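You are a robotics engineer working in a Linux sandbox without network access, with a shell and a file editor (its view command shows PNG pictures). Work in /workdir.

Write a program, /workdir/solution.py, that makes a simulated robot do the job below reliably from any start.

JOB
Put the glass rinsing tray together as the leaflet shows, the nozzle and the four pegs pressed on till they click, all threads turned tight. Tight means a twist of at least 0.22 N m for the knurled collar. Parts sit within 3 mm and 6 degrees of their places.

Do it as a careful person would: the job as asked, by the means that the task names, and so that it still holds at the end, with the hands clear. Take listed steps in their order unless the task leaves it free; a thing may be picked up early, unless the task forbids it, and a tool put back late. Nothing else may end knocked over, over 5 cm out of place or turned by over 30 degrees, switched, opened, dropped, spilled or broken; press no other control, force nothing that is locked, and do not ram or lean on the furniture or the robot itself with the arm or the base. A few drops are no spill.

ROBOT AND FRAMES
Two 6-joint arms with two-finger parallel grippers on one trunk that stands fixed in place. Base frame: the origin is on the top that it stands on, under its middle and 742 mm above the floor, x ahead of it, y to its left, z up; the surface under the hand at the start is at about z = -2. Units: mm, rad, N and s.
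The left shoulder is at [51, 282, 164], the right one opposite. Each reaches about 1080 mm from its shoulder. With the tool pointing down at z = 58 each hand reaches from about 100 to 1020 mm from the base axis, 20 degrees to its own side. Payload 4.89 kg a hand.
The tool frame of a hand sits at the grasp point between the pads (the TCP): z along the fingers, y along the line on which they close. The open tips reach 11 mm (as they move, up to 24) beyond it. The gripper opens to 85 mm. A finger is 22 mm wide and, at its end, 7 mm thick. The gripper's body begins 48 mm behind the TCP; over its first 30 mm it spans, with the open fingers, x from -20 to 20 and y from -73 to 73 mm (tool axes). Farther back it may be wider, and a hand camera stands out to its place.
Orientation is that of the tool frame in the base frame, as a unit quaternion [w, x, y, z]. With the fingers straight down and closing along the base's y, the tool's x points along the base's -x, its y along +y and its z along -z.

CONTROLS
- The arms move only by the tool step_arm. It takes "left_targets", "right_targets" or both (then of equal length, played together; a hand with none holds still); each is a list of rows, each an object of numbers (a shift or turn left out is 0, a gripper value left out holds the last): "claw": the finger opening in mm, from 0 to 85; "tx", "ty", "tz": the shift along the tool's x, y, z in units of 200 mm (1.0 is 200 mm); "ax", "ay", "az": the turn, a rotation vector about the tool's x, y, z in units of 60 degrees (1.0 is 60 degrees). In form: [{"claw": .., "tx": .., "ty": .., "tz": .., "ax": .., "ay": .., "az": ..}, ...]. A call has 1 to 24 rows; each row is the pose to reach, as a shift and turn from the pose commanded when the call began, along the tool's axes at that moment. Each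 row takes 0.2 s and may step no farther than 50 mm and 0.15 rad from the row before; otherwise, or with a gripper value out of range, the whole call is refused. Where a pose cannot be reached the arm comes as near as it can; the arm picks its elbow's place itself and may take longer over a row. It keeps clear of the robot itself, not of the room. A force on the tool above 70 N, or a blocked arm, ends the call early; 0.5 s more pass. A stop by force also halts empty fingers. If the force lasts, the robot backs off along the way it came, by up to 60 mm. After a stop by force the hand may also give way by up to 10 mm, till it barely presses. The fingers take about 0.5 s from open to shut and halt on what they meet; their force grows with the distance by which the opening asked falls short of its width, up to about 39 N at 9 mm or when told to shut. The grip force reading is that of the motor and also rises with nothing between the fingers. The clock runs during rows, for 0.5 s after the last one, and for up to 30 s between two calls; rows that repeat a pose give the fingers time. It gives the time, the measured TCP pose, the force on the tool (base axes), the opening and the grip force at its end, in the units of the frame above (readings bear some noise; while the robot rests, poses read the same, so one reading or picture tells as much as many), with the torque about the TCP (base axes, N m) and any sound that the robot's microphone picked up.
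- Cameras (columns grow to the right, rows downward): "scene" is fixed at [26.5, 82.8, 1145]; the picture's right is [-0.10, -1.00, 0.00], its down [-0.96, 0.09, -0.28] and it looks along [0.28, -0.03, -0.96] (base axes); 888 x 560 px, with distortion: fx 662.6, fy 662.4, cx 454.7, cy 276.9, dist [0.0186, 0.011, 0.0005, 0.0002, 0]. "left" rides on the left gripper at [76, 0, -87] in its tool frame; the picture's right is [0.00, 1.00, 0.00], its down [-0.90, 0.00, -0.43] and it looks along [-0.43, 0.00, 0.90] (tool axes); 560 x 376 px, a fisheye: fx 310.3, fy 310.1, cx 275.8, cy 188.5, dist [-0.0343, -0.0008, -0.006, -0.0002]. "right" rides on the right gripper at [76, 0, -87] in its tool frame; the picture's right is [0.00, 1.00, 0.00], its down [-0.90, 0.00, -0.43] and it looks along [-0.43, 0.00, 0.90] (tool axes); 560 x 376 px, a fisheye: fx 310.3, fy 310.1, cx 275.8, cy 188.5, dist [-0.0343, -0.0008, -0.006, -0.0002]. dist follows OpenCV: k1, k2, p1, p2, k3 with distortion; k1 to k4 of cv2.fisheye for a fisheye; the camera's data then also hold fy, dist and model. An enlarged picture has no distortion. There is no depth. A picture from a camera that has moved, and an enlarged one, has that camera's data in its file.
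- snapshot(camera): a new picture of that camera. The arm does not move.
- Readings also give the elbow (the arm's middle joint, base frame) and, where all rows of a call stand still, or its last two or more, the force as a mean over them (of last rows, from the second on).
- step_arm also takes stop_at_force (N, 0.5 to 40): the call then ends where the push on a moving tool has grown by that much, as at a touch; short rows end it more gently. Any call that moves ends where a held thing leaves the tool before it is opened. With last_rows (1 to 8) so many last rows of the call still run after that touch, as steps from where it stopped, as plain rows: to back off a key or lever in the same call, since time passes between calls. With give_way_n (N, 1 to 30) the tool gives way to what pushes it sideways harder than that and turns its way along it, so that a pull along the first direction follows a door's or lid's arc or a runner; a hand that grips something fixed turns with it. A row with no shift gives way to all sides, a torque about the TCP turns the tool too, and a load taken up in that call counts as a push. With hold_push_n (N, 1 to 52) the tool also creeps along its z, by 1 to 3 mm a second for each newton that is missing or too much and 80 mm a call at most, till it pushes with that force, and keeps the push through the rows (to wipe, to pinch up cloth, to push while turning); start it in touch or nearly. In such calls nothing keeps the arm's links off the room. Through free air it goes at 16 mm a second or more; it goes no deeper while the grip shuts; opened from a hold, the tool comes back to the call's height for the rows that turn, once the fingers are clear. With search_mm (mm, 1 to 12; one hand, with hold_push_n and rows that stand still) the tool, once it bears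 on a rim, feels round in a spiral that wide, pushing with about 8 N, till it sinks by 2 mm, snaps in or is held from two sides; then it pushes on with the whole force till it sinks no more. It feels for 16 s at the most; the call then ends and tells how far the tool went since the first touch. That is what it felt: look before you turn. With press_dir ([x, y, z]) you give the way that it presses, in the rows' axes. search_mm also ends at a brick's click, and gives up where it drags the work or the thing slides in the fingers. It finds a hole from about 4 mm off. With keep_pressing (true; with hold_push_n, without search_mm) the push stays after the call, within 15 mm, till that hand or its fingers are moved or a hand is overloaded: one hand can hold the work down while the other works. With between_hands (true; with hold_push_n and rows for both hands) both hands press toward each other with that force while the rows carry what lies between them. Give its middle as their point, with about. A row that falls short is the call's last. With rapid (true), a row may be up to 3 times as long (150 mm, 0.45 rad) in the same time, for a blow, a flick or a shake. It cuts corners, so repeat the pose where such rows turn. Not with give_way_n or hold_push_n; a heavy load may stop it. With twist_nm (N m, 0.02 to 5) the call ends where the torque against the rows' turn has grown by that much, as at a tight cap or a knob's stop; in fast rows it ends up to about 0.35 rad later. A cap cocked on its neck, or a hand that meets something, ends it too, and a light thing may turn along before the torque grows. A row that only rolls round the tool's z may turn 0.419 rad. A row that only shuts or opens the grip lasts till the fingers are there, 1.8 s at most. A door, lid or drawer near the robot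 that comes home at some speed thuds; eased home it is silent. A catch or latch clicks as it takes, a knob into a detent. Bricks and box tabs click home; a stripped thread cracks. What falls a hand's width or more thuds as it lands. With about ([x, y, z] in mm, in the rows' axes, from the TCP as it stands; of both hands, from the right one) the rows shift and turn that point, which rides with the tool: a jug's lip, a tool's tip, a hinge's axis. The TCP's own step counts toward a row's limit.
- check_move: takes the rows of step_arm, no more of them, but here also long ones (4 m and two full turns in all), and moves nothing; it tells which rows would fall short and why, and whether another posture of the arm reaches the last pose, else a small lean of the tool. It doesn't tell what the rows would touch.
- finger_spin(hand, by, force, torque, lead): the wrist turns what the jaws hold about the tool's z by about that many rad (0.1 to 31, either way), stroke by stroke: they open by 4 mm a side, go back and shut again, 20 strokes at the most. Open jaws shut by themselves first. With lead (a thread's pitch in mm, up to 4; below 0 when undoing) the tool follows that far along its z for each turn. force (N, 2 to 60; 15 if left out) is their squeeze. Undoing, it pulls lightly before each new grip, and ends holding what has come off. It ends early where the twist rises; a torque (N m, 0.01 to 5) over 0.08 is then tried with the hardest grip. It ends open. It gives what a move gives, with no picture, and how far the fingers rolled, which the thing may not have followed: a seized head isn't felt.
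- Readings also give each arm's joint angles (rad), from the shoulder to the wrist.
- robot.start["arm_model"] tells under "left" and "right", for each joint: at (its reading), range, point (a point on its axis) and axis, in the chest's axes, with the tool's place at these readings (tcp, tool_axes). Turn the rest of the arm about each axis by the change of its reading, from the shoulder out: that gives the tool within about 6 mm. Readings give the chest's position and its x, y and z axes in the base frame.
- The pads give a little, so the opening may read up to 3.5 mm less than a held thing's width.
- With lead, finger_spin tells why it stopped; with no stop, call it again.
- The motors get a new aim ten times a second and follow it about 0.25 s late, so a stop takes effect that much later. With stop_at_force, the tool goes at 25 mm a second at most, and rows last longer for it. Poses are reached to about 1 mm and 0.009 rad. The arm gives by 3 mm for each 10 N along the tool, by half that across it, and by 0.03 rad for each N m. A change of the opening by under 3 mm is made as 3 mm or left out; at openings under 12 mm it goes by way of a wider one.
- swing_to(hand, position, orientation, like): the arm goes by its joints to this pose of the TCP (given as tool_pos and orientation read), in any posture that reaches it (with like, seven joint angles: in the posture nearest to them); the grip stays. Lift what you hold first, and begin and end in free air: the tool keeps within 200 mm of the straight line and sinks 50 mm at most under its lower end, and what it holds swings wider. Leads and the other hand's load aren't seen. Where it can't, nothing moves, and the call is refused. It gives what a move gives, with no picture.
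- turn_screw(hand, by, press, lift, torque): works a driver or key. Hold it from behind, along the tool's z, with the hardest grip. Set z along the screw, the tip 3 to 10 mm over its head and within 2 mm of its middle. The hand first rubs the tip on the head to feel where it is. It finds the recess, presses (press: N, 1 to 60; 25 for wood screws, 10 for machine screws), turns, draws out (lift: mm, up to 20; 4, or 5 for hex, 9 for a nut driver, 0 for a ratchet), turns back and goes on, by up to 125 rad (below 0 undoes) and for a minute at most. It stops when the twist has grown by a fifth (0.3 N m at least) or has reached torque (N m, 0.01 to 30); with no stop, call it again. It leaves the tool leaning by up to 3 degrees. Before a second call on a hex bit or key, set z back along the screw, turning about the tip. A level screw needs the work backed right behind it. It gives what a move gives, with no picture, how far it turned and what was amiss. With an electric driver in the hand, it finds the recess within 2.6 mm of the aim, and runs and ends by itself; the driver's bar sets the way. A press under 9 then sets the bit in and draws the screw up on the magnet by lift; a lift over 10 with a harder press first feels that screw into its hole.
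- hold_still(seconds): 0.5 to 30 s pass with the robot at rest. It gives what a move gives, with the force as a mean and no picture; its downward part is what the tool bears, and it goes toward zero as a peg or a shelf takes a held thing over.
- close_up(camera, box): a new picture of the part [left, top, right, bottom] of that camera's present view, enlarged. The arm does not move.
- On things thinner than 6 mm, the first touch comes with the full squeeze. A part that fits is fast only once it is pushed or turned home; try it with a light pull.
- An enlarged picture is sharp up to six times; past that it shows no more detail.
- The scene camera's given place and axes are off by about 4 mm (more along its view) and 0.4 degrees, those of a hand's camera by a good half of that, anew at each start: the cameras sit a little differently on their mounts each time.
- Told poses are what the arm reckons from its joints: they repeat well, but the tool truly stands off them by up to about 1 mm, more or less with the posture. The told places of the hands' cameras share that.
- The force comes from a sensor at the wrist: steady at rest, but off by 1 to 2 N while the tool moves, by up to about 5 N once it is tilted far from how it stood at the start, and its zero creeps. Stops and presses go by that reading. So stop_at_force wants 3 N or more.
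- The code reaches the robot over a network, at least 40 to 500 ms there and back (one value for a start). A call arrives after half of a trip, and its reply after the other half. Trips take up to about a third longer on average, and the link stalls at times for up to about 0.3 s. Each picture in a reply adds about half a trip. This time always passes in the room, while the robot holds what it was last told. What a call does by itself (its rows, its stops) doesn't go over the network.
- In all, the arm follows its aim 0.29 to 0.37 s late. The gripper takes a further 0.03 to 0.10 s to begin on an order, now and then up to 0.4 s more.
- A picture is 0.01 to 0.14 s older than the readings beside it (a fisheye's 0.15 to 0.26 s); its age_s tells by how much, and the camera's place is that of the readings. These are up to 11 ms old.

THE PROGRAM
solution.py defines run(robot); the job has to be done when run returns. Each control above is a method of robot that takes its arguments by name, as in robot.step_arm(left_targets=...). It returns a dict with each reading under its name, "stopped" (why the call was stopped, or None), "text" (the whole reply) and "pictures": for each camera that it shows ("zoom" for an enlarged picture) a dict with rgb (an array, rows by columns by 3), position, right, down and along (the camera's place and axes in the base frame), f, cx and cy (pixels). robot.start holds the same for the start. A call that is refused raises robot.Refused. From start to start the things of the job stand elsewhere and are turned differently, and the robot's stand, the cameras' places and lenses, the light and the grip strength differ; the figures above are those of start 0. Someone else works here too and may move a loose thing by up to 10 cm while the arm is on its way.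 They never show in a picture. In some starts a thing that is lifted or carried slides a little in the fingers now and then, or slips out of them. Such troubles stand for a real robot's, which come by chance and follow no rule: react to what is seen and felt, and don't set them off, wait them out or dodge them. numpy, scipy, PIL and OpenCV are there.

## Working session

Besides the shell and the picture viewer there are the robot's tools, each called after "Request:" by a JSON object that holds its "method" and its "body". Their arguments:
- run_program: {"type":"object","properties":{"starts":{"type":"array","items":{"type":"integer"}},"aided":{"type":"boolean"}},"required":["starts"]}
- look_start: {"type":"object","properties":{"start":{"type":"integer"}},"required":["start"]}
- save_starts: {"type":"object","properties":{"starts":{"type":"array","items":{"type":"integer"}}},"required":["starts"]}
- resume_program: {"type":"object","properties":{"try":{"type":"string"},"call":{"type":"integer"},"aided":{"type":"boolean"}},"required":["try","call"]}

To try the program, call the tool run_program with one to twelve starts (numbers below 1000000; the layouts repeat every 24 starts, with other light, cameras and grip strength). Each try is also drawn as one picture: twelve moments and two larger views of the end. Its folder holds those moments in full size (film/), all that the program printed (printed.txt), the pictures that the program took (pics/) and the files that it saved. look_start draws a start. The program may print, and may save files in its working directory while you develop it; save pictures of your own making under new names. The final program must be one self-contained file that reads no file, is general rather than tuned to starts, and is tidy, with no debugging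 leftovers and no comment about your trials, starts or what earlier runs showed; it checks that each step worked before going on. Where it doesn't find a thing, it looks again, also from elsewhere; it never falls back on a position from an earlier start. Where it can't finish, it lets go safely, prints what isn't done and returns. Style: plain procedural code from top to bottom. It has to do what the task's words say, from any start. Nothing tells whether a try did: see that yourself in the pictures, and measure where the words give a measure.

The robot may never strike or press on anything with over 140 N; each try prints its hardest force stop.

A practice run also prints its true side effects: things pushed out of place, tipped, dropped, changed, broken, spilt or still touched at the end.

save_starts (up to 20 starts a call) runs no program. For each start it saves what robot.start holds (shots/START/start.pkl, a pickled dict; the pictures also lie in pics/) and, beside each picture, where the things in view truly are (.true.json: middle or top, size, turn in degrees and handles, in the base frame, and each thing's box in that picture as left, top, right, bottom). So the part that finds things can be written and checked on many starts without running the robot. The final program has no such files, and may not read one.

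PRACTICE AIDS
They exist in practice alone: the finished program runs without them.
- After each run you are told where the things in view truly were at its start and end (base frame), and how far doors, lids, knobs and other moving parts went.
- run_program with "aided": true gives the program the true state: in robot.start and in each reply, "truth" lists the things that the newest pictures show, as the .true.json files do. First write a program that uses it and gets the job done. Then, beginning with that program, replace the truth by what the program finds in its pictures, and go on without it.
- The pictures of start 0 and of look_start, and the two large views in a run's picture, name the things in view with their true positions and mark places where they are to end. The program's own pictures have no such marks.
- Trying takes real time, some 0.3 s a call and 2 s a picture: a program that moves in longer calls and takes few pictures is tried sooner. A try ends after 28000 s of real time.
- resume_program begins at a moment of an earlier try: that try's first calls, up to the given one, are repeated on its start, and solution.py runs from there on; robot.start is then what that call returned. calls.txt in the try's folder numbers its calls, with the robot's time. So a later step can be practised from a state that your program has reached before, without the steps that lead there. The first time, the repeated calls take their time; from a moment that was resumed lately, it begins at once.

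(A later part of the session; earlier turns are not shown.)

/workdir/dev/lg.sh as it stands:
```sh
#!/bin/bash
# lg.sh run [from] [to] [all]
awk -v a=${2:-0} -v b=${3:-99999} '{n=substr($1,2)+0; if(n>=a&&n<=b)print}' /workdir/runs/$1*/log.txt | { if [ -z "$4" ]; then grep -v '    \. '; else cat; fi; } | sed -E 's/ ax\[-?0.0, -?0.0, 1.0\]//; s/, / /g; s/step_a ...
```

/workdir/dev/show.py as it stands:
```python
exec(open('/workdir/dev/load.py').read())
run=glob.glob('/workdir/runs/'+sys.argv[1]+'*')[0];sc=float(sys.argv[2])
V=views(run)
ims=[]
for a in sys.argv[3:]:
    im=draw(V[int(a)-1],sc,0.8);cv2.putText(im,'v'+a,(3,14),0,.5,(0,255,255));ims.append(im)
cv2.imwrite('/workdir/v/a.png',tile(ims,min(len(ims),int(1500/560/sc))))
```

```bash
cd /workdir && W=150 dev/lg.sh 014 0 999 a | grep -E '^\[(33[789]|340|37[3-5]|38[0-5]|41[3-6]|44[5-8]) ' | grep ' \. '; python3 dev/show.py 014 0.6 9 14 25 32 33 34 45 46
```

```text
[337 v24 350s] . left 9 {'stop_at_force': 8} [314.9 421.3 46.5] F [-0.4 -0.7 0.6] T [0.07 -0.05 0.0] w 24.3 0.1
[338 v24 351s] . left 3 [314.9 421.3 46.5] F [0.0 -0.5 0.2] T [-0.01 -0.1 -0.04] w 6.1 45.8
[339 v24 353s] . left 5 [314.3 420.9 96.5] F [0.0 -0.4 -1.7] T [0.04 -0.01 -0.02] w 6.1 46.0
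[340 v24 356s] . left 12 [244.4 52.3 121.3] F [0.1 -0.3 -0.7] T [0.01 0.01 0.01] w 6.1 45.5
[373 v32 397s] . right 9 {'stop_at_force': 8} [518.8 -405.7 16.6] F [1.3 -2.1 -1.6] T [0.32 0.18 0.01] w 42.2 0.1
[374 v32 398s] . right 3 [518.8 -405.7 16.8] F [1.2 -2.5 -1.5] T [0.4 0.16 -0.05] w 24.0 46.7
[375 v32 400s] . right 5 [518.1 -405.3 66.5] F [0.9 -2.5 -2.4] T [0.41 0.17 -0.06] w 24.0 46.7
[380 v33 411s] . right 1 [151.0 21.6 80.7] F [1.3 -1.6 -1.9] T [0.24 0.26 -0.04] w 24.0 46.7
[381 v33 416s] . right 16 {'stop_at_force': 5} [151.6 20.9 64.8] F [0.9 -1.8 -2.5] T [0.26 0.22 -0.07] w 24.0 46.9
[382 v33 418s] . right 3 [151.7 21.1 65.5] F [1.1 -1.4 -1.9] T [0.23 0.24 -0.04] w 35.5 0.1
[383 v33 418s] . right 3 [151.8 20.9 101.0] F [1.1 -1.8 -2.4] T [0.33 0.28 -0.08] w 35.5 0.2
[384 v33 421s] . right 3 [151.7 21.0 101.1] F [0.6 -2.2 -2.0] T [0.31 0.36 -0.04] w 17.6 47.3
[385 v33 424s] . right 9 [140.9 31.8 151.0] F [0.3 -0.9 -0.3] T [0.15 0.04 0.02] w 17.6 47.0
[413 v39 473s] . right 16 {'stop_at_force': 5} [180.5 127.6 66.8] F [3.7 -0.5 -2.2] T [0.03 0.45 -0.12] w 24.0 46.1
[414 v39 476s] . right 3 [180.6 127.6 66.9] F [2.7 -0.9 -2.6] T [0.01 0.53 -0.18] w 35.5 0.1
[415 v39 478s] . right 3 [180.6 127.7 102.3] F [2.5 -0.7 -3.0] T [-0.03 0.56 -0.15] w 35.5 0.1
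[416 v39 479s] . right 3 [180.6 127.7 102.1] F [2.8 -0.5 -3.2] T [-0.06 0.6 -0.14] w 0.0 37.6
[445 v45 528s] . right 16 {'stop_at_force': 5} [219.4 -4.1 69.2] F [-1.0 -2.2 -0.1] T [0.24 -0.09 0.15] w 24.0 47.0
[446 v45 529s] . right 3 [219.4 -4.0 69.3] F [-1.0 -2.0 0.0] T [0.2 -0.14 0.08] w 35.5 0.0
[447 v45 530s] . right 3 [219.7 -5.2 104.5] F [-1.1 -2.5 -0.3] T [0.27 -0.16 0.1] w 35.5 0.1
[448 v45 533s] . right 3 [219.7 -5.1 104.7] F [-1.9 -1.6 0.2] T [0.35 -0.06 0.14] w 17.6 46.7
```

View /workdir/v/a.png

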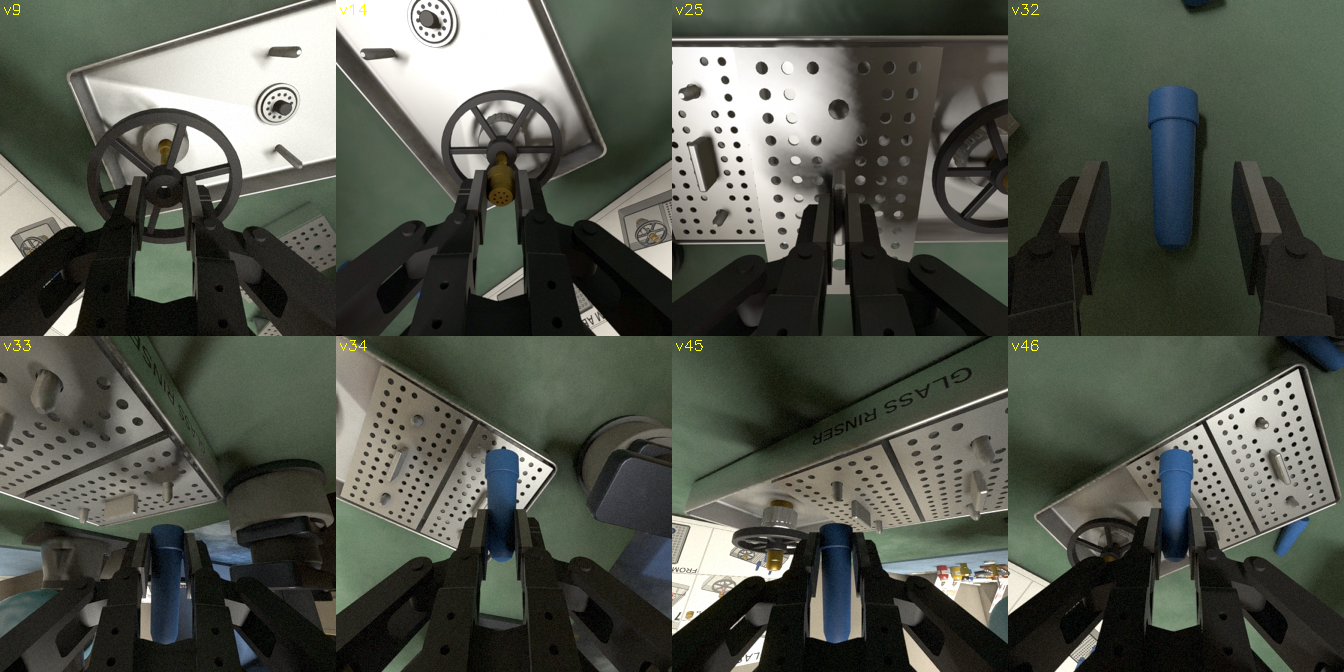

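```bash
cd /workdir && ls -la . src dev && wc -l src/*.py && cat src/0*.py src/10_shapes.py
```

```text
.:
total 100
drwxr-xr-x  9 agent agent  4096 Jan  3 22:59 .
drwxr-xr-x 22 root  root   4096 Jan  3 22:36 ..
drwxr-xr-x  2 agent agent  4096 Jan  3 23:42 dev
drwxr-xr-x  2 agent agent  4096 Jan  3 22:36 pics
drwxr-xr-x 39 agent agent  4096 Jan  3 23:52 runs
drwxr-xr-x 26 agent agent  4096 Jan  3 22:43 shots
-rw-r--r--  1 agent agent 61104 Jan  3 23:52 solution.py
drwxr-xr-x  2 agent agent  4096 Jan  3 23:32 src
drwxr-xr-x  3 agent agent  4096 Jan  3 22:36 start0
drwxr-xr-x  2 agent agent  4096 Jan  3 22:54 v

dev:
total 96
drwxr-xr-x 2 agent agent 4096 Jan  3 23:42 .
drwxr-xr-x 9 agent agent 4096 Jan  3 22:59 ..
-rw-r--r-- 1 agent agent 1319 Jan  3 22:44 base0.py
-rw-r--r-- 1 agent agent  395 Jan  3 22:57 build.py
-rw-r--r-- 1 agent agent 3829 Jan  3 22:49 cal1.py
-rw-r--r-- 1 agent agent  951 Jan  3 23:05 cal2.py
-rw-r--r-- 1 agent agent  737 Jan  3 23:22 crops.py
-rw-r--r-- 1 agent agent 1440 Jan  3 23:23 det.py
-rw-r--r-- 1 agent agent 2733 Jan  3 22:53 geo.py
-rw-r--r-- 1 agent agent 1673 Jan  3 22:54 geo2.py
-rw-r--r-- 1 agent agent 1061 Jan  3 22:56 geo3.py
-rw-r--r-- 1 agent agent 1753 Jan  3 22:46 kin.py
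-rwxr-xr-x 1 agent agent  299 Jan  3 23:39 lg.sh
-rw-r--r-- 1 agent agent 2068 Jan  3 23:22 load.py
-rw-r--r-- 1 agent agent  209 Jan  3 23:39 m_res.py
-rw-r--r-- 1 agent agent 1781 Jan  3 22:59 m_survey.py
-rw-r--r-- 1 agent agent 1213 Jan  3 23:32 m_try.py
-rw-r--r-- 1 agent agent  556 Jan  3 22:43 mont.py
-rw-r--r-- 1 agent agent  665 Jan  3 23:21 mosaic.py
-rw-r--r-- 1 agent agent 2513 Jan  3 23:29 plan_test.py
-rw-r--r-- 1 agent agent 2238 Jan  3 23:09 sect.py
-rw-r--r-- 1 agent agent  324 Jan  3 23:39 show.py
-rw-r--r-- 1 agent agent  353 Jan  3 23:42 sub.py
-rw-r--r-- 1 agent agent 1836 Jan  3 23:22 tint.py

src:
total 88
drwxr-xr-x 2 agent agent 4096 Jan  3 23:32 .
drwxr-xr-x 9 agent agent 4096 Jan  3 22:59 ..
-rw-r--r-- 1 agent agent 2765 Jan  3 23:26 05_debug.py
-rw-r--r-- 1 agent agent 5952 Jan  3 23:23 10_shapes.py
-rw-r--r-- 1 agent agent 6513 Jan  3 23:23 20_vision.py
-rw-r--r-- 1 agent agent 9578 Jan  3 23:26 30_arm.py
-rw-r--r-- 1 agent agent 7786 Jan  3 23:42 40_move.py
-rw-r--r-- 1 agent agent 8456 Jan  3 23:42 45_find.py
-rw-r--r-- 1 agent agent 3995 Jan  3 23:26 48_survey.py
-rw-r--r-- 1 agent agent 2510 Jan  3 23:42 50_calibrate.py
-rw-r--r-- 1 agent agent 4960 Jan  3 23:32 60_plan.py
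-rw-r--r-- 1 agent agent 5497 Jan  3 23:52 70_handle.py
-rw-r--r-- 1 agent agent 1351 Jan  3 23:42 80_setup.py
   35 src/05_debug.py
  152 src/10_shapes.py
  129 src/20_vision.py
  173 src/30_arm.py
  166 src/40_move.py
  148 src/45_find.py
   89 src/48_survey.py
   47 src/50_calibrate.py
   85 src/60_plan.py
  106 src/70_handle.py
   30 src/80_setup.py
 1160 total
import pickle as _pk, time as _tm, os as _os  #D
_LOG = {'n': 0, 'v': 0, 't0': _tm.time()}  #D
def _fmt(a):  #D
    import numpy as np  #D
    if isinstance(a, tuple) and len(a) == 2 and getattr(a[1], 'shape', 0) == (3, 3):  #D
        return '%s ax%s yaw%.1f' % (np.round(a[0], 2).tolist(), np.round(a[1][:, 2], 3).tolist(), np.degrees(np.arctan2(a[1][1, 0], a[1][0, 0])))  #D
    if isinstance(a, (np.ndarray, float, np.floating)):  #D
        return str(np.round(a, 2).tolist())  #D
    return str(a)  #D
def log(*a):  #D
    open('log.txt', 'a').write('[%d v%d %ds] ' % (_LOG['n'], _LOG['v'], _tm.time() - _LOG['t0']) + ' '.join(_fmt(x) for x in a) + '\n')  #D
def log_call(job, control, arguments, reply):  #D
    _LOG['n'] += 1  #D
    known = ('clock', 'stop', 'head pan', 'left_', 'right_', 'chest', 'left joints allow', 'right joints allow')  #D
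    extra = [l for l in reply['text'].split('\n') if not l.startswith(known) and 'times; it has' not in l]  #D
    h = arguments.get('hand') or ('left' if 'left_targets' in arguments else 'right' if 'right_targets' in arguments else None)  #D
    if h:  #D
        log('   .', control, h, len(arguments.get(h + '_targets', [])), {k: v for k, v in arguments.items() if 'targets' not in k and k != 'hand'} or '', reply.get(h + '_tool_pos'), 'F', reply.get(h + '_force'), 'T', reply.get(h + '_torque'), 'w', reply.get(h + '_gripper_width'), reply.get(h + '_finger_force'))  #D
    if extra or reply['stopped']:  #D
        log('   !', reply['stopped'], '|', ' ; '.join(extra))  #D
def log_view(job, view):  #D
    _LOG['v'] += 1  #D
    import cv2  #D
    v = dict(view, rgb=cv2.imencode('.jpg', view['rgb'], [cv2.IMWRITE_JPEG_QUALITY, 97, cv2.IMWRITE_JPEG_SAMPLING_FACTOR, cv2.IMWRITE_JPEG_SAMPLING_FACTOR_444])[1], truth=job['now'].get('truth'), n=_LOG['n'], table=job['table'], mount=camera_in_tool(job, view['hand']))  #D
    _pk.dump(v, open('views.pkl', 'ab'))  #D
_NAMES = {'rinser pan': 'pan', 'drain strainer': 'strainer', 'valve stem': 'stem', 'red seal': 'seal', 'black rinser star': 'star', 'drip grid': 'grid', 'knurled collar': 'collar', 'spray nozzle': 'nozzle', 'blue glass peg': 'peg', 'stem holder': 'holder'}  #D
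def log_error(job, what, kind, pose, *more):  #D
    import numpy as np  #D
    m = middle_of(kind, pose)  #D
    T = [t for t in job['now'].get('truth') or [] if _NAMES.get(t['name']) == kind]  #D
    t = min(T, key=lambda t: length(m - t['centre'])) if T else None  #D
    log(what, kind, pose, *more, *(['ERR', np.round(m - t['centre'], 1), 'tilt', t['tilt'], 'yaw', t['yaw']] if t else []))  #D
def log_state(job, name):  #D
    _pk.dump({k: v for k, v in job.items() if k not in ('robot', 'now', 'green')}, open('job_%d.pkl' % _LOG['n'], 'wb'))  #D
    log('=====', name)  #D
"""Assembles the glass rinsing tray: stem, strainer, seal, collar, star, nozzle, two grids, four pegs.

Lengths are in mm. A pose is a pair (position, axes); a thing's origin is the middle of its foot, z along its axis.
"""
from itertools import combinations, product

import cv2
import numpy as np
from scipy.optimize import least_squares
from scipy.spatial.transform import Rotation

X, Y, Z = np.eye(3)
RANDOM = np.random.default_rng(0)


# ---------------------------------------------------------------- geometry

def turn(vector):
    return Rotation.from_rotvec(vector).as_matrix()


def turn_of(axes):
    return Rotation.from_matrix(axes).as_rotvec()


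def length(v):
    return np.sqrt(np.sum(np.square(v), axis=-1))


def unit(v):
    return v / np.maximum(length(v), 1e-9)[..., None]


def heading(v):
    return np.arctan2(v[1], v[0])


def upright(x, y, z, yaw=0.0):
    return np.array([x, y, z], float), turn(Z * yaw)


def compose(a, b):
    return a[0] + a[1] @ b[0], a[1] @ b[1]


def invert(a):
    return -a[1].T @ a[0], a[1].T


def shifted(pose, shift):
    return pose[0] + shift, pose[1]


def to_base(pose, points):
    return points @ pose[1].T + pose[0]


def to_local(pose, points):
    return (points - pose[0]) @ pose[1]


# ---------------------------------------------------------------- shapes of the things

def block(x, y, z0, z1, half_x=0.0, half_y=0.0, radius=0.0):
    """An upright box whose outline is widened by radius; with no halves it is a cylinder."""
    return [x, y, (z0 + z1) / 2, half_x, half_y, (z1 - z0) / 2, radius]


def block_distance(points, blocks):
    """Signed distance of each point from the nearest of the blocks."""
    d = np.abs(points[..., None, :] - blocks[:, :3]) - blocks[:, 3:6]
    dx, dy, dz = d[..., 0], d[..., 1], d[..., 2]
    flat = np.hypot(np.maximum(dx, 0), np.maximum(dy, 0)) + np.minimum(np.maximum(dx, dy), 0) - blocks[:, 6]
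    return (np.hypot(np.maximum(flat, 0), np.maximum(dz, 0)) + np.minimum(np.maximum(flat, dz), 0)).min(-1)


def ring(z, radius, x=0.0, y=0.0, count=36):
    """Points of a level circle, each with its tangent."""
    a = np.linspace(0, 2 * np.pi, count, endpoint=False)
    return np.stack([x + radius * np.cos(a), y + radius * np.sin(a), z + 0 * a, -np.sin(a), np.cos(a), 0 * a], 1)


def line(a, b, count):
    a, b = np.array(a, float), np.array(b, float)
    return np.hstack([np.linspace(a, b, count), np.tile(unit(b - a), (count, 1))])


def rectangle(z, half_x, half_y, corner, count):
    x, y = half_x - corner, half_y - corner
    return np.vstack([line((-x, s * half_y, z), (x, s * half_y, z), count) for s in (-1, 1)]
                     + [line((s * half_x, -y, z), (s * half_x, y, z), count) for s in (-1, 1)])


def flank(z0, r0, z1, r1, count, x=0.0, y=0.0):
    """Sections (x, y, z, radius, slope) of a turned surface, whose outline depends on the view."""
    return np.linspace([x, y, z0, r0, (r1 - r0) / (z1 - z0)], [x, y, z1, r1, (r1 - r0) / (z1 - z0)], count)


def shape(blocks, edges, flanks=()):
    blocks = np.array(blocks, float)
    height = (blocks[:, 2] + blocks[:, 5]).max()
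    radius = (length(np.abs(blocks[:, :2]) + blocks[:, 3:5]) + blocks[:, 6]).max()
    return dict(blocks=blocks, edges=np.vstack(edges), flanks=np.vstack([np.zeros((0, 5)), *flanks]),
                height=height, radius=radius, size=np.hypot(radius, height / 2))


BOSS_X, DRAIN_X, GRID_X, POST_Y = 96.0, -15.0, (-108.0, -15.0), 48.0
POSTS = [(x, y) for x in GRID_X for y in (-POST_Y, POST_Y)]
GRID_HOLES = [(11.0 * i, 11.0 * j) for i in (-3, -2, 2, 3) for j in range(-6, 7)]

SHAPES = {
    'pan': shape(
        [block(0, 0, 0, 12, 160, 80), block(BOSS_X, 0, 0, 32, radius=15), block(DRAIN_X, 0, 0, 16, radius=20)]
        + [block(0, y, 0, 38, 160, 1.5) for y in (-78.5, 78.5)] + [block(x, 0, 0, 38, 1.5, 80) for x in (-158.5, 158.5)]
        + [block(x, y, 0, 55, radius=4) for x, y in POSTS],
        [ring(34, 14.5, BOSS_X), ring(34, 8, BOSS_X), ring(18, 17, DRAIN_X, count=48), rectangle(38.3, 158, 78, 12, 20)]
        + [ring(55, 1.5, x, y, 12) for x, y in POSTS],
        [flank(42, 4, 50, 4, 5, x, y) for x, y in POSTS]),
    'stem': shape(
        [block(0, 0, 0, 48, radius=6), block(0, 0, 0, 73, radius=4)],
        [ring(73, 2, count=16), ring(49, 5, count=16), ring(48, 6, count=16)],
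        [flank(20, 6, 47, 6, 14), flank(51, 4, 69, 4, 10)]),
    'holder': shape([block(0, 0, 0, 22, 25, 25)], [rectangle(22, 24.7, 24.7, 2, 12)]),
    'strainer': shape(
        [block(0, 0, 0, 8, radius=15), block(0, 0, 0, 21, radius=6)],
        [ring(8, 15, count=48), ring(8, 6, count=20), ring(20, 6, count=20), ring(21, 5, count=20)],
        [flank(10, 6, 19, 6, 5)]),
    'seal': shape(
        [block(0, 0, 0, 8.3, radius=13)],
        [ring(0.8, 13), ring(8.2, 13), ring(8, 6.7)], [flank(2, 13, 7, 13, 3)]),
    'collar': shape([block(0, 0, 0, 25, radius=21)], [ring(25, 19.8, count=60), ring(25, 6.7)]),
    'star': shape(
        [block(0, 0, 0, 9, radius=48), block(0, 0, 0, 14, radius=12)],
        [ring(9, 47.3, count=48), ring(9, 41.7, count=48), ring(14, 11.4), ring(14, 4.4, count=24)]),
    'nozzle': shape(
        [block(0, 0, 0, 17, radius=9), block(0, 0, 0, 21, radius=6.5)],
        [ring(21, 6.5), ring(0.4, 9), ring(17, 9)], [flank(2, 9, 16, 9, 7)]),
    'grid': shape(
        [block(0, 0, 0, 28, 44, 74), block(0, 0, 0, 46, 3, 18)],
        [rectangle(28, 44, 74, 3, 16), ring(28, 5, 0, -POST_Y, 24), ring(28, 5, 0, POST_Y, 24)]
        + [ring(28, 2.6, x, y, 6) for x, y in GRID_HOLES]),
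    'peg': shape(
        [block(0, 0, 0, 17, radius=12), block(0, 0, 0, 42, radius=9.4), block(0, 0, 0, 65, radius=8),
         block(0, 0, 0, 71, radius=5.5)],
        [ring(0.6, 12), ring(16.4, 12), ring(69, 5.5, count=20)],
        [flank(2, 12, 15, 12, 8), flank(19, 10.4, 62, 7.9, 22), flank(65, 7.3, 68, 5.9, 3)]),
}



def middle_of(kind, pose):
    return to_base(pose, Z * SHAPES[kind]['height'] / 2)
```

```bash
cd /workdir && cat src/20_vision.py src/30_arm.py
```

```text
# ---------------------------------------------------------------- fitting shapes to pictures
# A view is an enlarged picture with its camera's pose; its axes are right, down and along.

def project(view, points):
    q = to_local(view['pose'], points)
    return q[..., :2] / np.maximum(q[..., 2:], 1.0) * view['f'] + view['centre']


def on_level(view, pixels, z):
    """Where the rays through these pixels meet the height z."""
    eye, axes = view['pose']
    flat = (np.asarray(pixels, float) - view['centre']) / view['f']
    rays = np.concatenate([flat, np.ones_like(flat[..., :1])], -1) @ axes.T
    return eye + rays * (z - eye[2]) / np.minimum(rays[..., 2:], -1e-3)


def in_picture(view, pixels, border=5):
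    return np.all((pixels > border) & (pixels < np.array(view['rgb'].shape[1::-1]) - 1 - border), -1)


def sample(image, pixels):
    return cv2.remap(image, pixels.astype(np.float32), None, cv2.INTER_LINEAR)


def edge_field(rgb):
    """For each pixel, the cosine and sine of twice its edge's direction, weighted from 0 (grain) to 1 (clear edge)."""
    logs = cv2.GaussianBlur(np.log(rgb.astype(np.float32) + 14), (0, 0), 0.9)
    gx, gy = cv2.Sobel(logs, cv2.CV_32F, 1, 0), cv2.Sobel(logs, cv2.CV_32F, 0, 1)
    xx, yy, xy = (gx * gx).sum(2), (gy * gy).sum(2), (gx * gy).sum(2)
    power = xx + yy
    grain = 6 * np.median(power[power > 0]) + 0.01 if power.any() else 1.0
    return np.dstack([xx - yy, 2 * xy]) / (power + np.float32(grain))[..., None]


def outline(view, kind, pose, screens):
    """The thing's edge points (own frame) that the view can show, and their normals in the picture.

    screens lists what else may hide them, as (pose, blocks).
    """
    form = SHAPES[kind]
    eye = to_local(pose, view['pose'][0])
    middle, radius, slope = form['flanks'][:, :3], form['flanks'][:, 3], form['flanks'][:, 4]
    to_eye = eye - middle
    cosine = (radius + slope * to_eye[:, 2]) / np.maximum(length(to_eye[:, :2]), 1e-6)
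    rows = [form['edges']]
    for side in (-1, 1):
        a = np.arctan2(to_eye[:, 1], to_eye[:, 0]) + side * np.arccos(np.clip(cosine, -1, 1))
        out = np.stack([np.cos(a), np.sin(a), 0 * a], 1)
        rows.append(np.hstack([middle + out * radius[:, None], Z + out * slope[:, None]])[np.abs(cosine) < 0.6])
    rows = np.vstack(rows)
    points = to_base(pose, rows[:, :3])
    pixels = project(view, points)
    along = unit(project(view, to_base(pose, rows[:, :3] + 0.01 * rows[:, 3:])) - pixels)
    shown = in_picture(view, pixels)
    sight = points[:, None] + unit(view['pose'][0] - points)[:, None] * np.geomspace(1.5, 110, 26)[:, None]
    for place, blocks in [(pose, form['blocks']), *screens]:
        shown[shown] = block_distance(to_local(place, sight[shown]), blocks).min(1, initial=0) > -0.7
    return rows[shown, :3], along[shown] @ [[0, -1], [1, 0]]


def nudged(pose, pivot, step):
    """The pose after a shift step[:3] and a turn step[3:] about the pivot."""
    spin = turn(step[3:])
    return pivot + spin @ (pose[0] - pivot) + step[:3], spin @ pose[1]


def pixel_slopes(view, pose, pivot, points):
    """The points' pixels, and how they move with each of the six ways of nudging the pose."""
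    pixels = project(view, to_base(pose, points))
    moved = [project(view, to_base(nudged(pose, pivot, step), points)) for step in 1e-4 * np.eye(6)]
    return pixels, (np.stack(moved, -1) - pixels[..., None]) / 1e-4


def nearest_edges(view, pixels, normals):
    """For each pixel, how far along its normal the picture's edge lies, and whether there is one."""
    steps = np.arange(-3.5, 3.6, 0.5)
    profile = sample(view['smooth'], pixels[:, None] + normals[:, None] * steps[:, None])
    slope = length(profile[:, 2:] - profile[:, :-2])
    left, mid, right = slope[:, :-2], slope[:, 1:-1], slope[:, 2:]
    merit = np.where((mid >= left) & (mid > right), np.sqrt(mid) * np.exp(-steps[2:-2] ** 2 / 4), 0)
    at = np.arange(len(pixels)), merit.argmax(1)
    bend = np.maximum(2 * mid[at] - left[at] - right[at], 1e-6)
    offset = steps[2:-2][at[1]] + np.clip(0.25 * (right[at] - left[at]) / bend, -0.25, 0.25)
    field = sample(view['field'], (pixels + normals * offset[:, None])[None])[0]
    return offset, (merit[at] > 0) & ((field * doubled(normals)).sum(1) > 0.25)


def doubled(normals):
    return np.stack([normals[..., 0] ** 2 - normals[..., 1] ** 2, 2 * normals[..., 0] * normals[..., 1]], -1)


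def fit(view, kind, pose, spread, screens=()):
    """Moves the pose until the thing's edges lie on the picture's; gives it and the share of edges that were found.

    spread is how unsure the pose is: three shifts and three turns in the axes that the poses are given in.
    """
    if 'field' not in view:
        view['field'] = edge_field(view['rgb'])
        view['smooth'] = cv2.GaussianBlur(view['rgb'].astype(np.float32), (0, 0), 0.8)
    screens = [*screens, *view['screens']]
    spread = np.array(spread, float)
    pivot = middle_of(kind, pose)
    points, normals = outline(view, kind, pose, screens)
    if len(points) < 20:
        return pose, 0.0
    pixels, slopes = pixel_slopes(view, pose, pivot, points)
    blur = np.sqrt(np.square(slopes * spread).sum((1, 2)).mean()) / 5
    best, scale = np.zeros((1, 6)), 1.0
    while scale * blur > 0.25:
        tries = np.vstack([best, best[np.arange(600) % len(best)] + RANDOM.normal(size=(600, 6)) * spread * scale])
        field = cv2.GaussianBlur(view['field'], (0, 0), min(max(scale * blur, 0.6), 10))
        merit = (sample(field, pixels + np.moveaxis(slopes @ tries.T, 2, 0)) * doubled(normals)).sum((1, 2))
        best, scale = tries[np.argsort(-merit)[:12]], scale * 0.55
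    step = best[0]
    points, normals = outline(view, kind, nudged(pose, pivot, step), screens)
    if len(points) < 20:
        return pose, 0.0
    for _ in range(6):
        pixels, slopes = pixel_slopes(view, nudged(pose, pivot, step), pivot + step[:3], points)
        offset, found = nearest_edges(view, pixels, normals)
        weight = found / (1 + (offset / 0.7) ** 2)
        a = np.einsum('ni,nij->nj', normals, slopes) * spread
        pull = a.T @ (weight * offset) - step / np.maximum(spread, 1e-9)
        step = step + spread * np.linalg.solve(a.T @ (a * weight[:, None]) + np.eye(6), pull)
    slack = max(1.0, 0.2 * view['f'] / length(pivot - view['pose'][0]))
    view['last'] = (pixels, normals, offset, found, points)  #D
    return nudged(pose, pivot, step), float(np.sum(found & (np.abs(offset) < slack)) / max(len(points), 40))


# ---------------------------------------------------------------- the arms
# Joints are rows of six angles. The arms and hands are covered with balls (x, y, z, radius) to keep them clear.

SIDE = {'left': 1.0, 'right': -1.0}
OTHER = {'left': 'right', 'right': 'left'}
SHOULDER = np.array([60.0, 420.0, 164.0])
UPPER_ARM, FOREARM, WRIST_SIDE, WRIST_LINK, TOOL_LENGTH = 425.0, 392.0, 134.0, 100.0, 242.0
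JOINT_LOW = np.array([-2.4, -1.3, 0.3, -1.0, 0.3, -2.9])
JOINT_HIGH = np.array([2.4, 1.8, 2.78, 4.6, 2.84, 2.9])
CAMERA_PLACE = np.array([76.0, 0.0, -87.0])
CAMERA_AXES = np.array([[0, 1, 0], [-0.90264, 0, -0.43040], [-0.43040, 0, 0.90264]]).T
WIDE_OPEN = 85.0
PARKS = [np.array([-out, -0.25, 1.65, 1.4, np.pi / 2, 0.0]) for out in (0.6, 0.0, 1.4, -0.5)]


def hand_axes(yaw, lean):
    """Fingers down, closing along the turned y; a lean above 0 tips the wrist away from the camera's side."""
    return turn(Z * yaw) @ np.diag([-1.0, 1.0, -1.0]) @ turn(Y * lean)


def tip_reach(opening):
    """How far the finger tips stand beyond the TCP."""
    return np.sqrt(57.5 ** 2 - (opening / 2 - 5.5) ** 2) - 33.0


def forward(hand, joints):
    """The tool's positions and axes, and the arm's balls from its foot to its wrist."""
    s, q = SIDE[hand], np.atleast_2d(joints).T[..., None]
    ahead, inward = np.cos(q[0]) * X - s * np.sin(q[0]) * Y, -np.sin(q[0]) * X - s * np.cos(q[0]) * Y
    shoulder = SHOULDER * [1, s, 1] + 0 * ahead
    upper = UPPER_ARM * (np.sin(q[1]) * ahead + np.cos(q[1]) * Z)
    fore = FOREARM * (np.sin(q[1] + q[2]) * ahead + np.cos(q[1] + q[2]) * Z)
    elbow, wrist, pitch = shoulder + upper, shoulder + upper + fore, q[1] + q[2] - q[3]
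    link = np.cos(pitch) * ahead - np.sin(pitch) * Z
    z = np.cos(q[4]) * inward - np.sin(q[4]) * (np.sin(pitch) * ahead + np.cos(pitch) * Z)
    x = s * np.sin(q[5]) * np.cross(z, link) - np.cos(q[5]) * link
    balls = ([(shoulder - 130 * Z, 82), (shoulder - 60 * Z, 68)] + [(shoulder + d * inward, 72) for d in (0, 70, 138)]
             + [(shoulder + 138 * inward + t * upper, r) for t, r in ((.18, 64), (.34, 54), (.5, 54), (.66, 54), (.82, 64))]
             + [(elbow + d * inward, 72) for d in (138, 70, 7)]
             + [(elbow + 7 * inward + t * fore, 47) for t in (.2, .33, .46, .6, .73, .86)]
             + [(wrist + d * inward, 50) for d in (-5, 45, 90, WRIST_SIDE)]
             + [(wrist + WRIST_SIDE * inward + 50 * link, 47)])
    return (wrist + WRIST_SIDE * inward + WRIST_LINK * link + TOOL_LENGTH * z, np.stack([x, np.cross(z, x), z], -1),
            np.stack([np.hstack([centre, r + 0 * q[0]]) for centre, r in balls], 1))


def inverse(hand, poses):
    """The joints for each pose, elbow up; a row of NaN where it is out of reach."""
    s = SIDE[hand]
    position, axes = np.array([p[0] for p in poses]), np.array([p[1] for p in poses])
    x, z = axes[..., 0], axes[..., 2]
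    w = position - TOOL_LENGTH * z - SHOULDER * [1, s, 1]
    with np.errstate(invalid='ignore', divide='ignore'):
        q0 = -s * heading(w.T) - np.arcsin(WRIST_SIDE / length(w[:, :2]))
        c, n = np.cos(q0)[:, None], np.sin(q0)[:, None]
        ahead, inward = c * X - s * n * Y, -n * X - s * c * Y
        q4 = np.arccos((z * inward).sum(1))
        pitch = np.arctan2(-(z * ahead).sum(1), -z[:, 2])
        link = np.cos(pitch)[:, None] * ahead - np.sin(pitch)[:, None] * Z
        w = w - WRIST_SIDE * inward - WRIST_LINK * link
        q2 = np.arccos((length(w) ** 2 - UPPER_ARM ** 2 - FOREARM ** 2) / (2 * UPPER_ARM * FOREARM))
        q1 = np.arctan2((w * ahead).sum(1), w[:, 2]) - np.arctan2(FOREARM * np.sin(q2), UPPER_ARM + FOREARM * np.cos(q2))
        q5 = np.arctan2(s * (x * np.cross(z, link)).sum(1), -(x * link).sum(1))
    joints = np.stack([q0, q1, q2, q1 + q2 - pitch, q4, q5], 1)
    joints[~np.all((joints > JOINT_LOW) & (joints < JOINT_HIGH), 1)] = np.nan
    return joints


def hand_balls(opening):
    """In the tool's frame: first the wrist (3), then the gripper's body and camera (6), then the fingers."""
    tip, y = tip_reach(opening), opening / 2
    finger = np.array([(0, 40 + opening / 7, -70, 24), (0, y / 2 + 32, tip / 2 - 59, 21)]
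                      + [(x, y + 14, tip - 48, 16) for x in (-5, 5)]
                      + [(x, y + 6, tip - d, 8) for x in (-5, 5) for d in (19, 29)]
                      + [(x, y + 3.5, tip - d, 4) for x in (-7.5, 0, 7.5) for d in (4, 11)])
    body = [(0, 0, z, 44) for z in (-275, -240, -200, -160, -125)]
    return np.vstack([body, [(0, 0, -70, 26), (81, 0, -99, 24), (55, 0, -118, 14), (-43, 0, -105, 22)],
                      finger, finger * [1, -1, 1, 1]])


def finger_blocks(opening):
    """The fingers in the tool's frame, for what they hide from the camera."""
    tip = tip_reach(opening)
    return np.array([block(0, s * (opening / 2 + out), tip - back, tip - front, half_x, half_y) for s in (-1, 1)
                     for out, back, front, half_x, half_y in ((3.5, 38, -1.5, 12.5, 5), (8, 38, 10, 12.5, 6),
                                                              (16, 90, 36, 20, 18))])


def load_balls(kind, pose):
    """Balls that fill a carried thing's outline, given its pose in the tool's frame."""
    balls = []
    for x, y, z, half_x, half_y, half_z, radius in SHAPES[kind]['blocks']:
        r = min(half_z, half_x + radius, 12.0)
        rim = rectangle(0, half_x - r, half_y - r, 0, 5) if half_x else ring(0, radius - r, count=int(radius - r) // 2 + 1)
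        balls += [np.c_[to_base(pose, rim[:, :3] + [x, y, level]), np.full(len(rim), r)]
                  for level in np.linspace(z - half_z + r, z + half_z - r, int(np.ceil(half_z / r)))]
    return np.vstack(balls)


def robot_balls(hand, joints, in_tool):
    """The arm's balls and those that ride on the tool, in the base frame, for each row of joints."""
    position, axes, arm = forward(hand, joints)
    centres = position[:, None] + in_tool[:, :3] @ np.swapaxes(axes, 1, 2)
    return arm, np.concatenate([centres, 0 * centres[..., :1] + in_tool[:, 3:]], -1)


def gap_between(a, b):
    return (length(a[:, :, None, :3] - b[:, None, :, :3]) - a[:, :, None, 3] - b[:, None, :, 3]).min((1, 2))


def gap_to_obstacles(balls, obstacles):
    """The least gap for each row of balls, 100 at the most. An obstacle is (pose, blocks)."""
    gaps = np.full(balls.shape[:2], 100.0)
    for pose, blocks in obstacles:
        local = to_local(pose, balls[..., :3])
        extent = blocks[:, 3:6] + blocks[:, 6:] * [1, 1, 0]
        outside = np.maximum((blocks[:, :3] - extent).min(0) - local, local - (blocks[:, :3] + extent).max(0))
        near = outside.max(-1) - balls[..., 3] < 40
        if near.any():
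            gaps[near] = np.minimum(gaps[near], block_distance(local[near], blocks) - balls[near][:, 3])
    return gaps.min(1)


def clearance(hand, joints, in_tool, obstacles, other_joints=None):
    """For each row of joints, the room to spare toward the obstacles, the arm itself and the other arm."""
    gaps = np.full(len(joints), -1000.0)
    reached = ~np.isnan(joints[:, 0])
    if reached.any():
        arm, tool = robot_balls(hand, joints[reached], in_tool)
        whole = np.concatenate([arm[:, 5:] + [0, 0, 0, 8], tool], 1)
        parts = [gap_to_obstacles(whole, obstacles),
                 gap_between(np.concatenate([arm[:, 18:], tool], 1), arm[:, :9]) - 10,
                 gap_between(tool[:, 4:], arm[:, 13:20]) - 5]
        if other_joints is not None:
            other = np.concatenate(robot_balls(OTHER[hand], other_joints, hand_balls(WIDE_OPEN)), 1)
            parts.append(gap_between(whole, other[:, other[0, :, 3] > 7]) - 15)
        gaps[reached] = np.min(parts, 0)
    return gaps


def joint_path(hand, corners, step=20.0):
    """Joints along straight legs from corner to corner, so fine that no part of the arm goes much over step."""
    path = [corners[0][None]]
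    for a, b in zip(corners, corners[1:]):
        balls = np.concatenate(robot_balls(hand, np.linspace(a, b, 6), hand_balls(WIDE_OPEN)), 1)
        count = int(np.ceil(5 * length(np.diff(balls, axis=0)).max() / step)) + 1
        path.append(np.linspace(a, b, count + 1)[1:])
    return np.vstack(path)


def plan_path(hand, start, goal, in_tool, obstacles, other_joints):
    """A clear way from start to goal, directly or over one or two other postures; None if there is none."""
    ends = clearance(hand, np.array([start, goal]), in_tool, obstacles, other_joints)
    position, axes, _ = forward(hand, [start, goal])
    above = [inverse(hand, [(p + Z * rise, a) for rise in (50, 120, 200)]) for p, a in zip(position, axes)]
    routes = [[]] + [[a, b] for a, b in zip(*above)]
    for scatter in (60, 150, 300):
        poses = [(position.mean(0) + RANDOM.normal(size=3) * scatter + Z * scatter,
                  hand_axes(RANDOM.uniform(-np.pi, np.pi), 0)) for _ in range(30)]
        vias = inverse(hand, poses)
        vias[:20, 5] = (start[5] + goal[5]) / 2
        vias = vias[clearance(hand, vias, in_tool, obstacles, other_joints) > 15]
        vias = sorted(vias, key=lambda via: length(via - start) + length(via - goal))
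        routes += [[via] for via in vias] + [[above[0][1], via, above[1][1]] for via in vias]
    for route in routes:
        path = joint_path(hand, [start, *(via for via in route if not np.isnan(via[0])), goal])
        ramp = 2.0 * np.arange(len(path)) - 3
        needed = np.minimum(12, np.minimum(ends[0] + ramp, ends[1] + ramp[::-1]))
        if np.all(clearance(hand, path, in_tool, obstacles, other_joints) >= needed):
            return path
    return None
```

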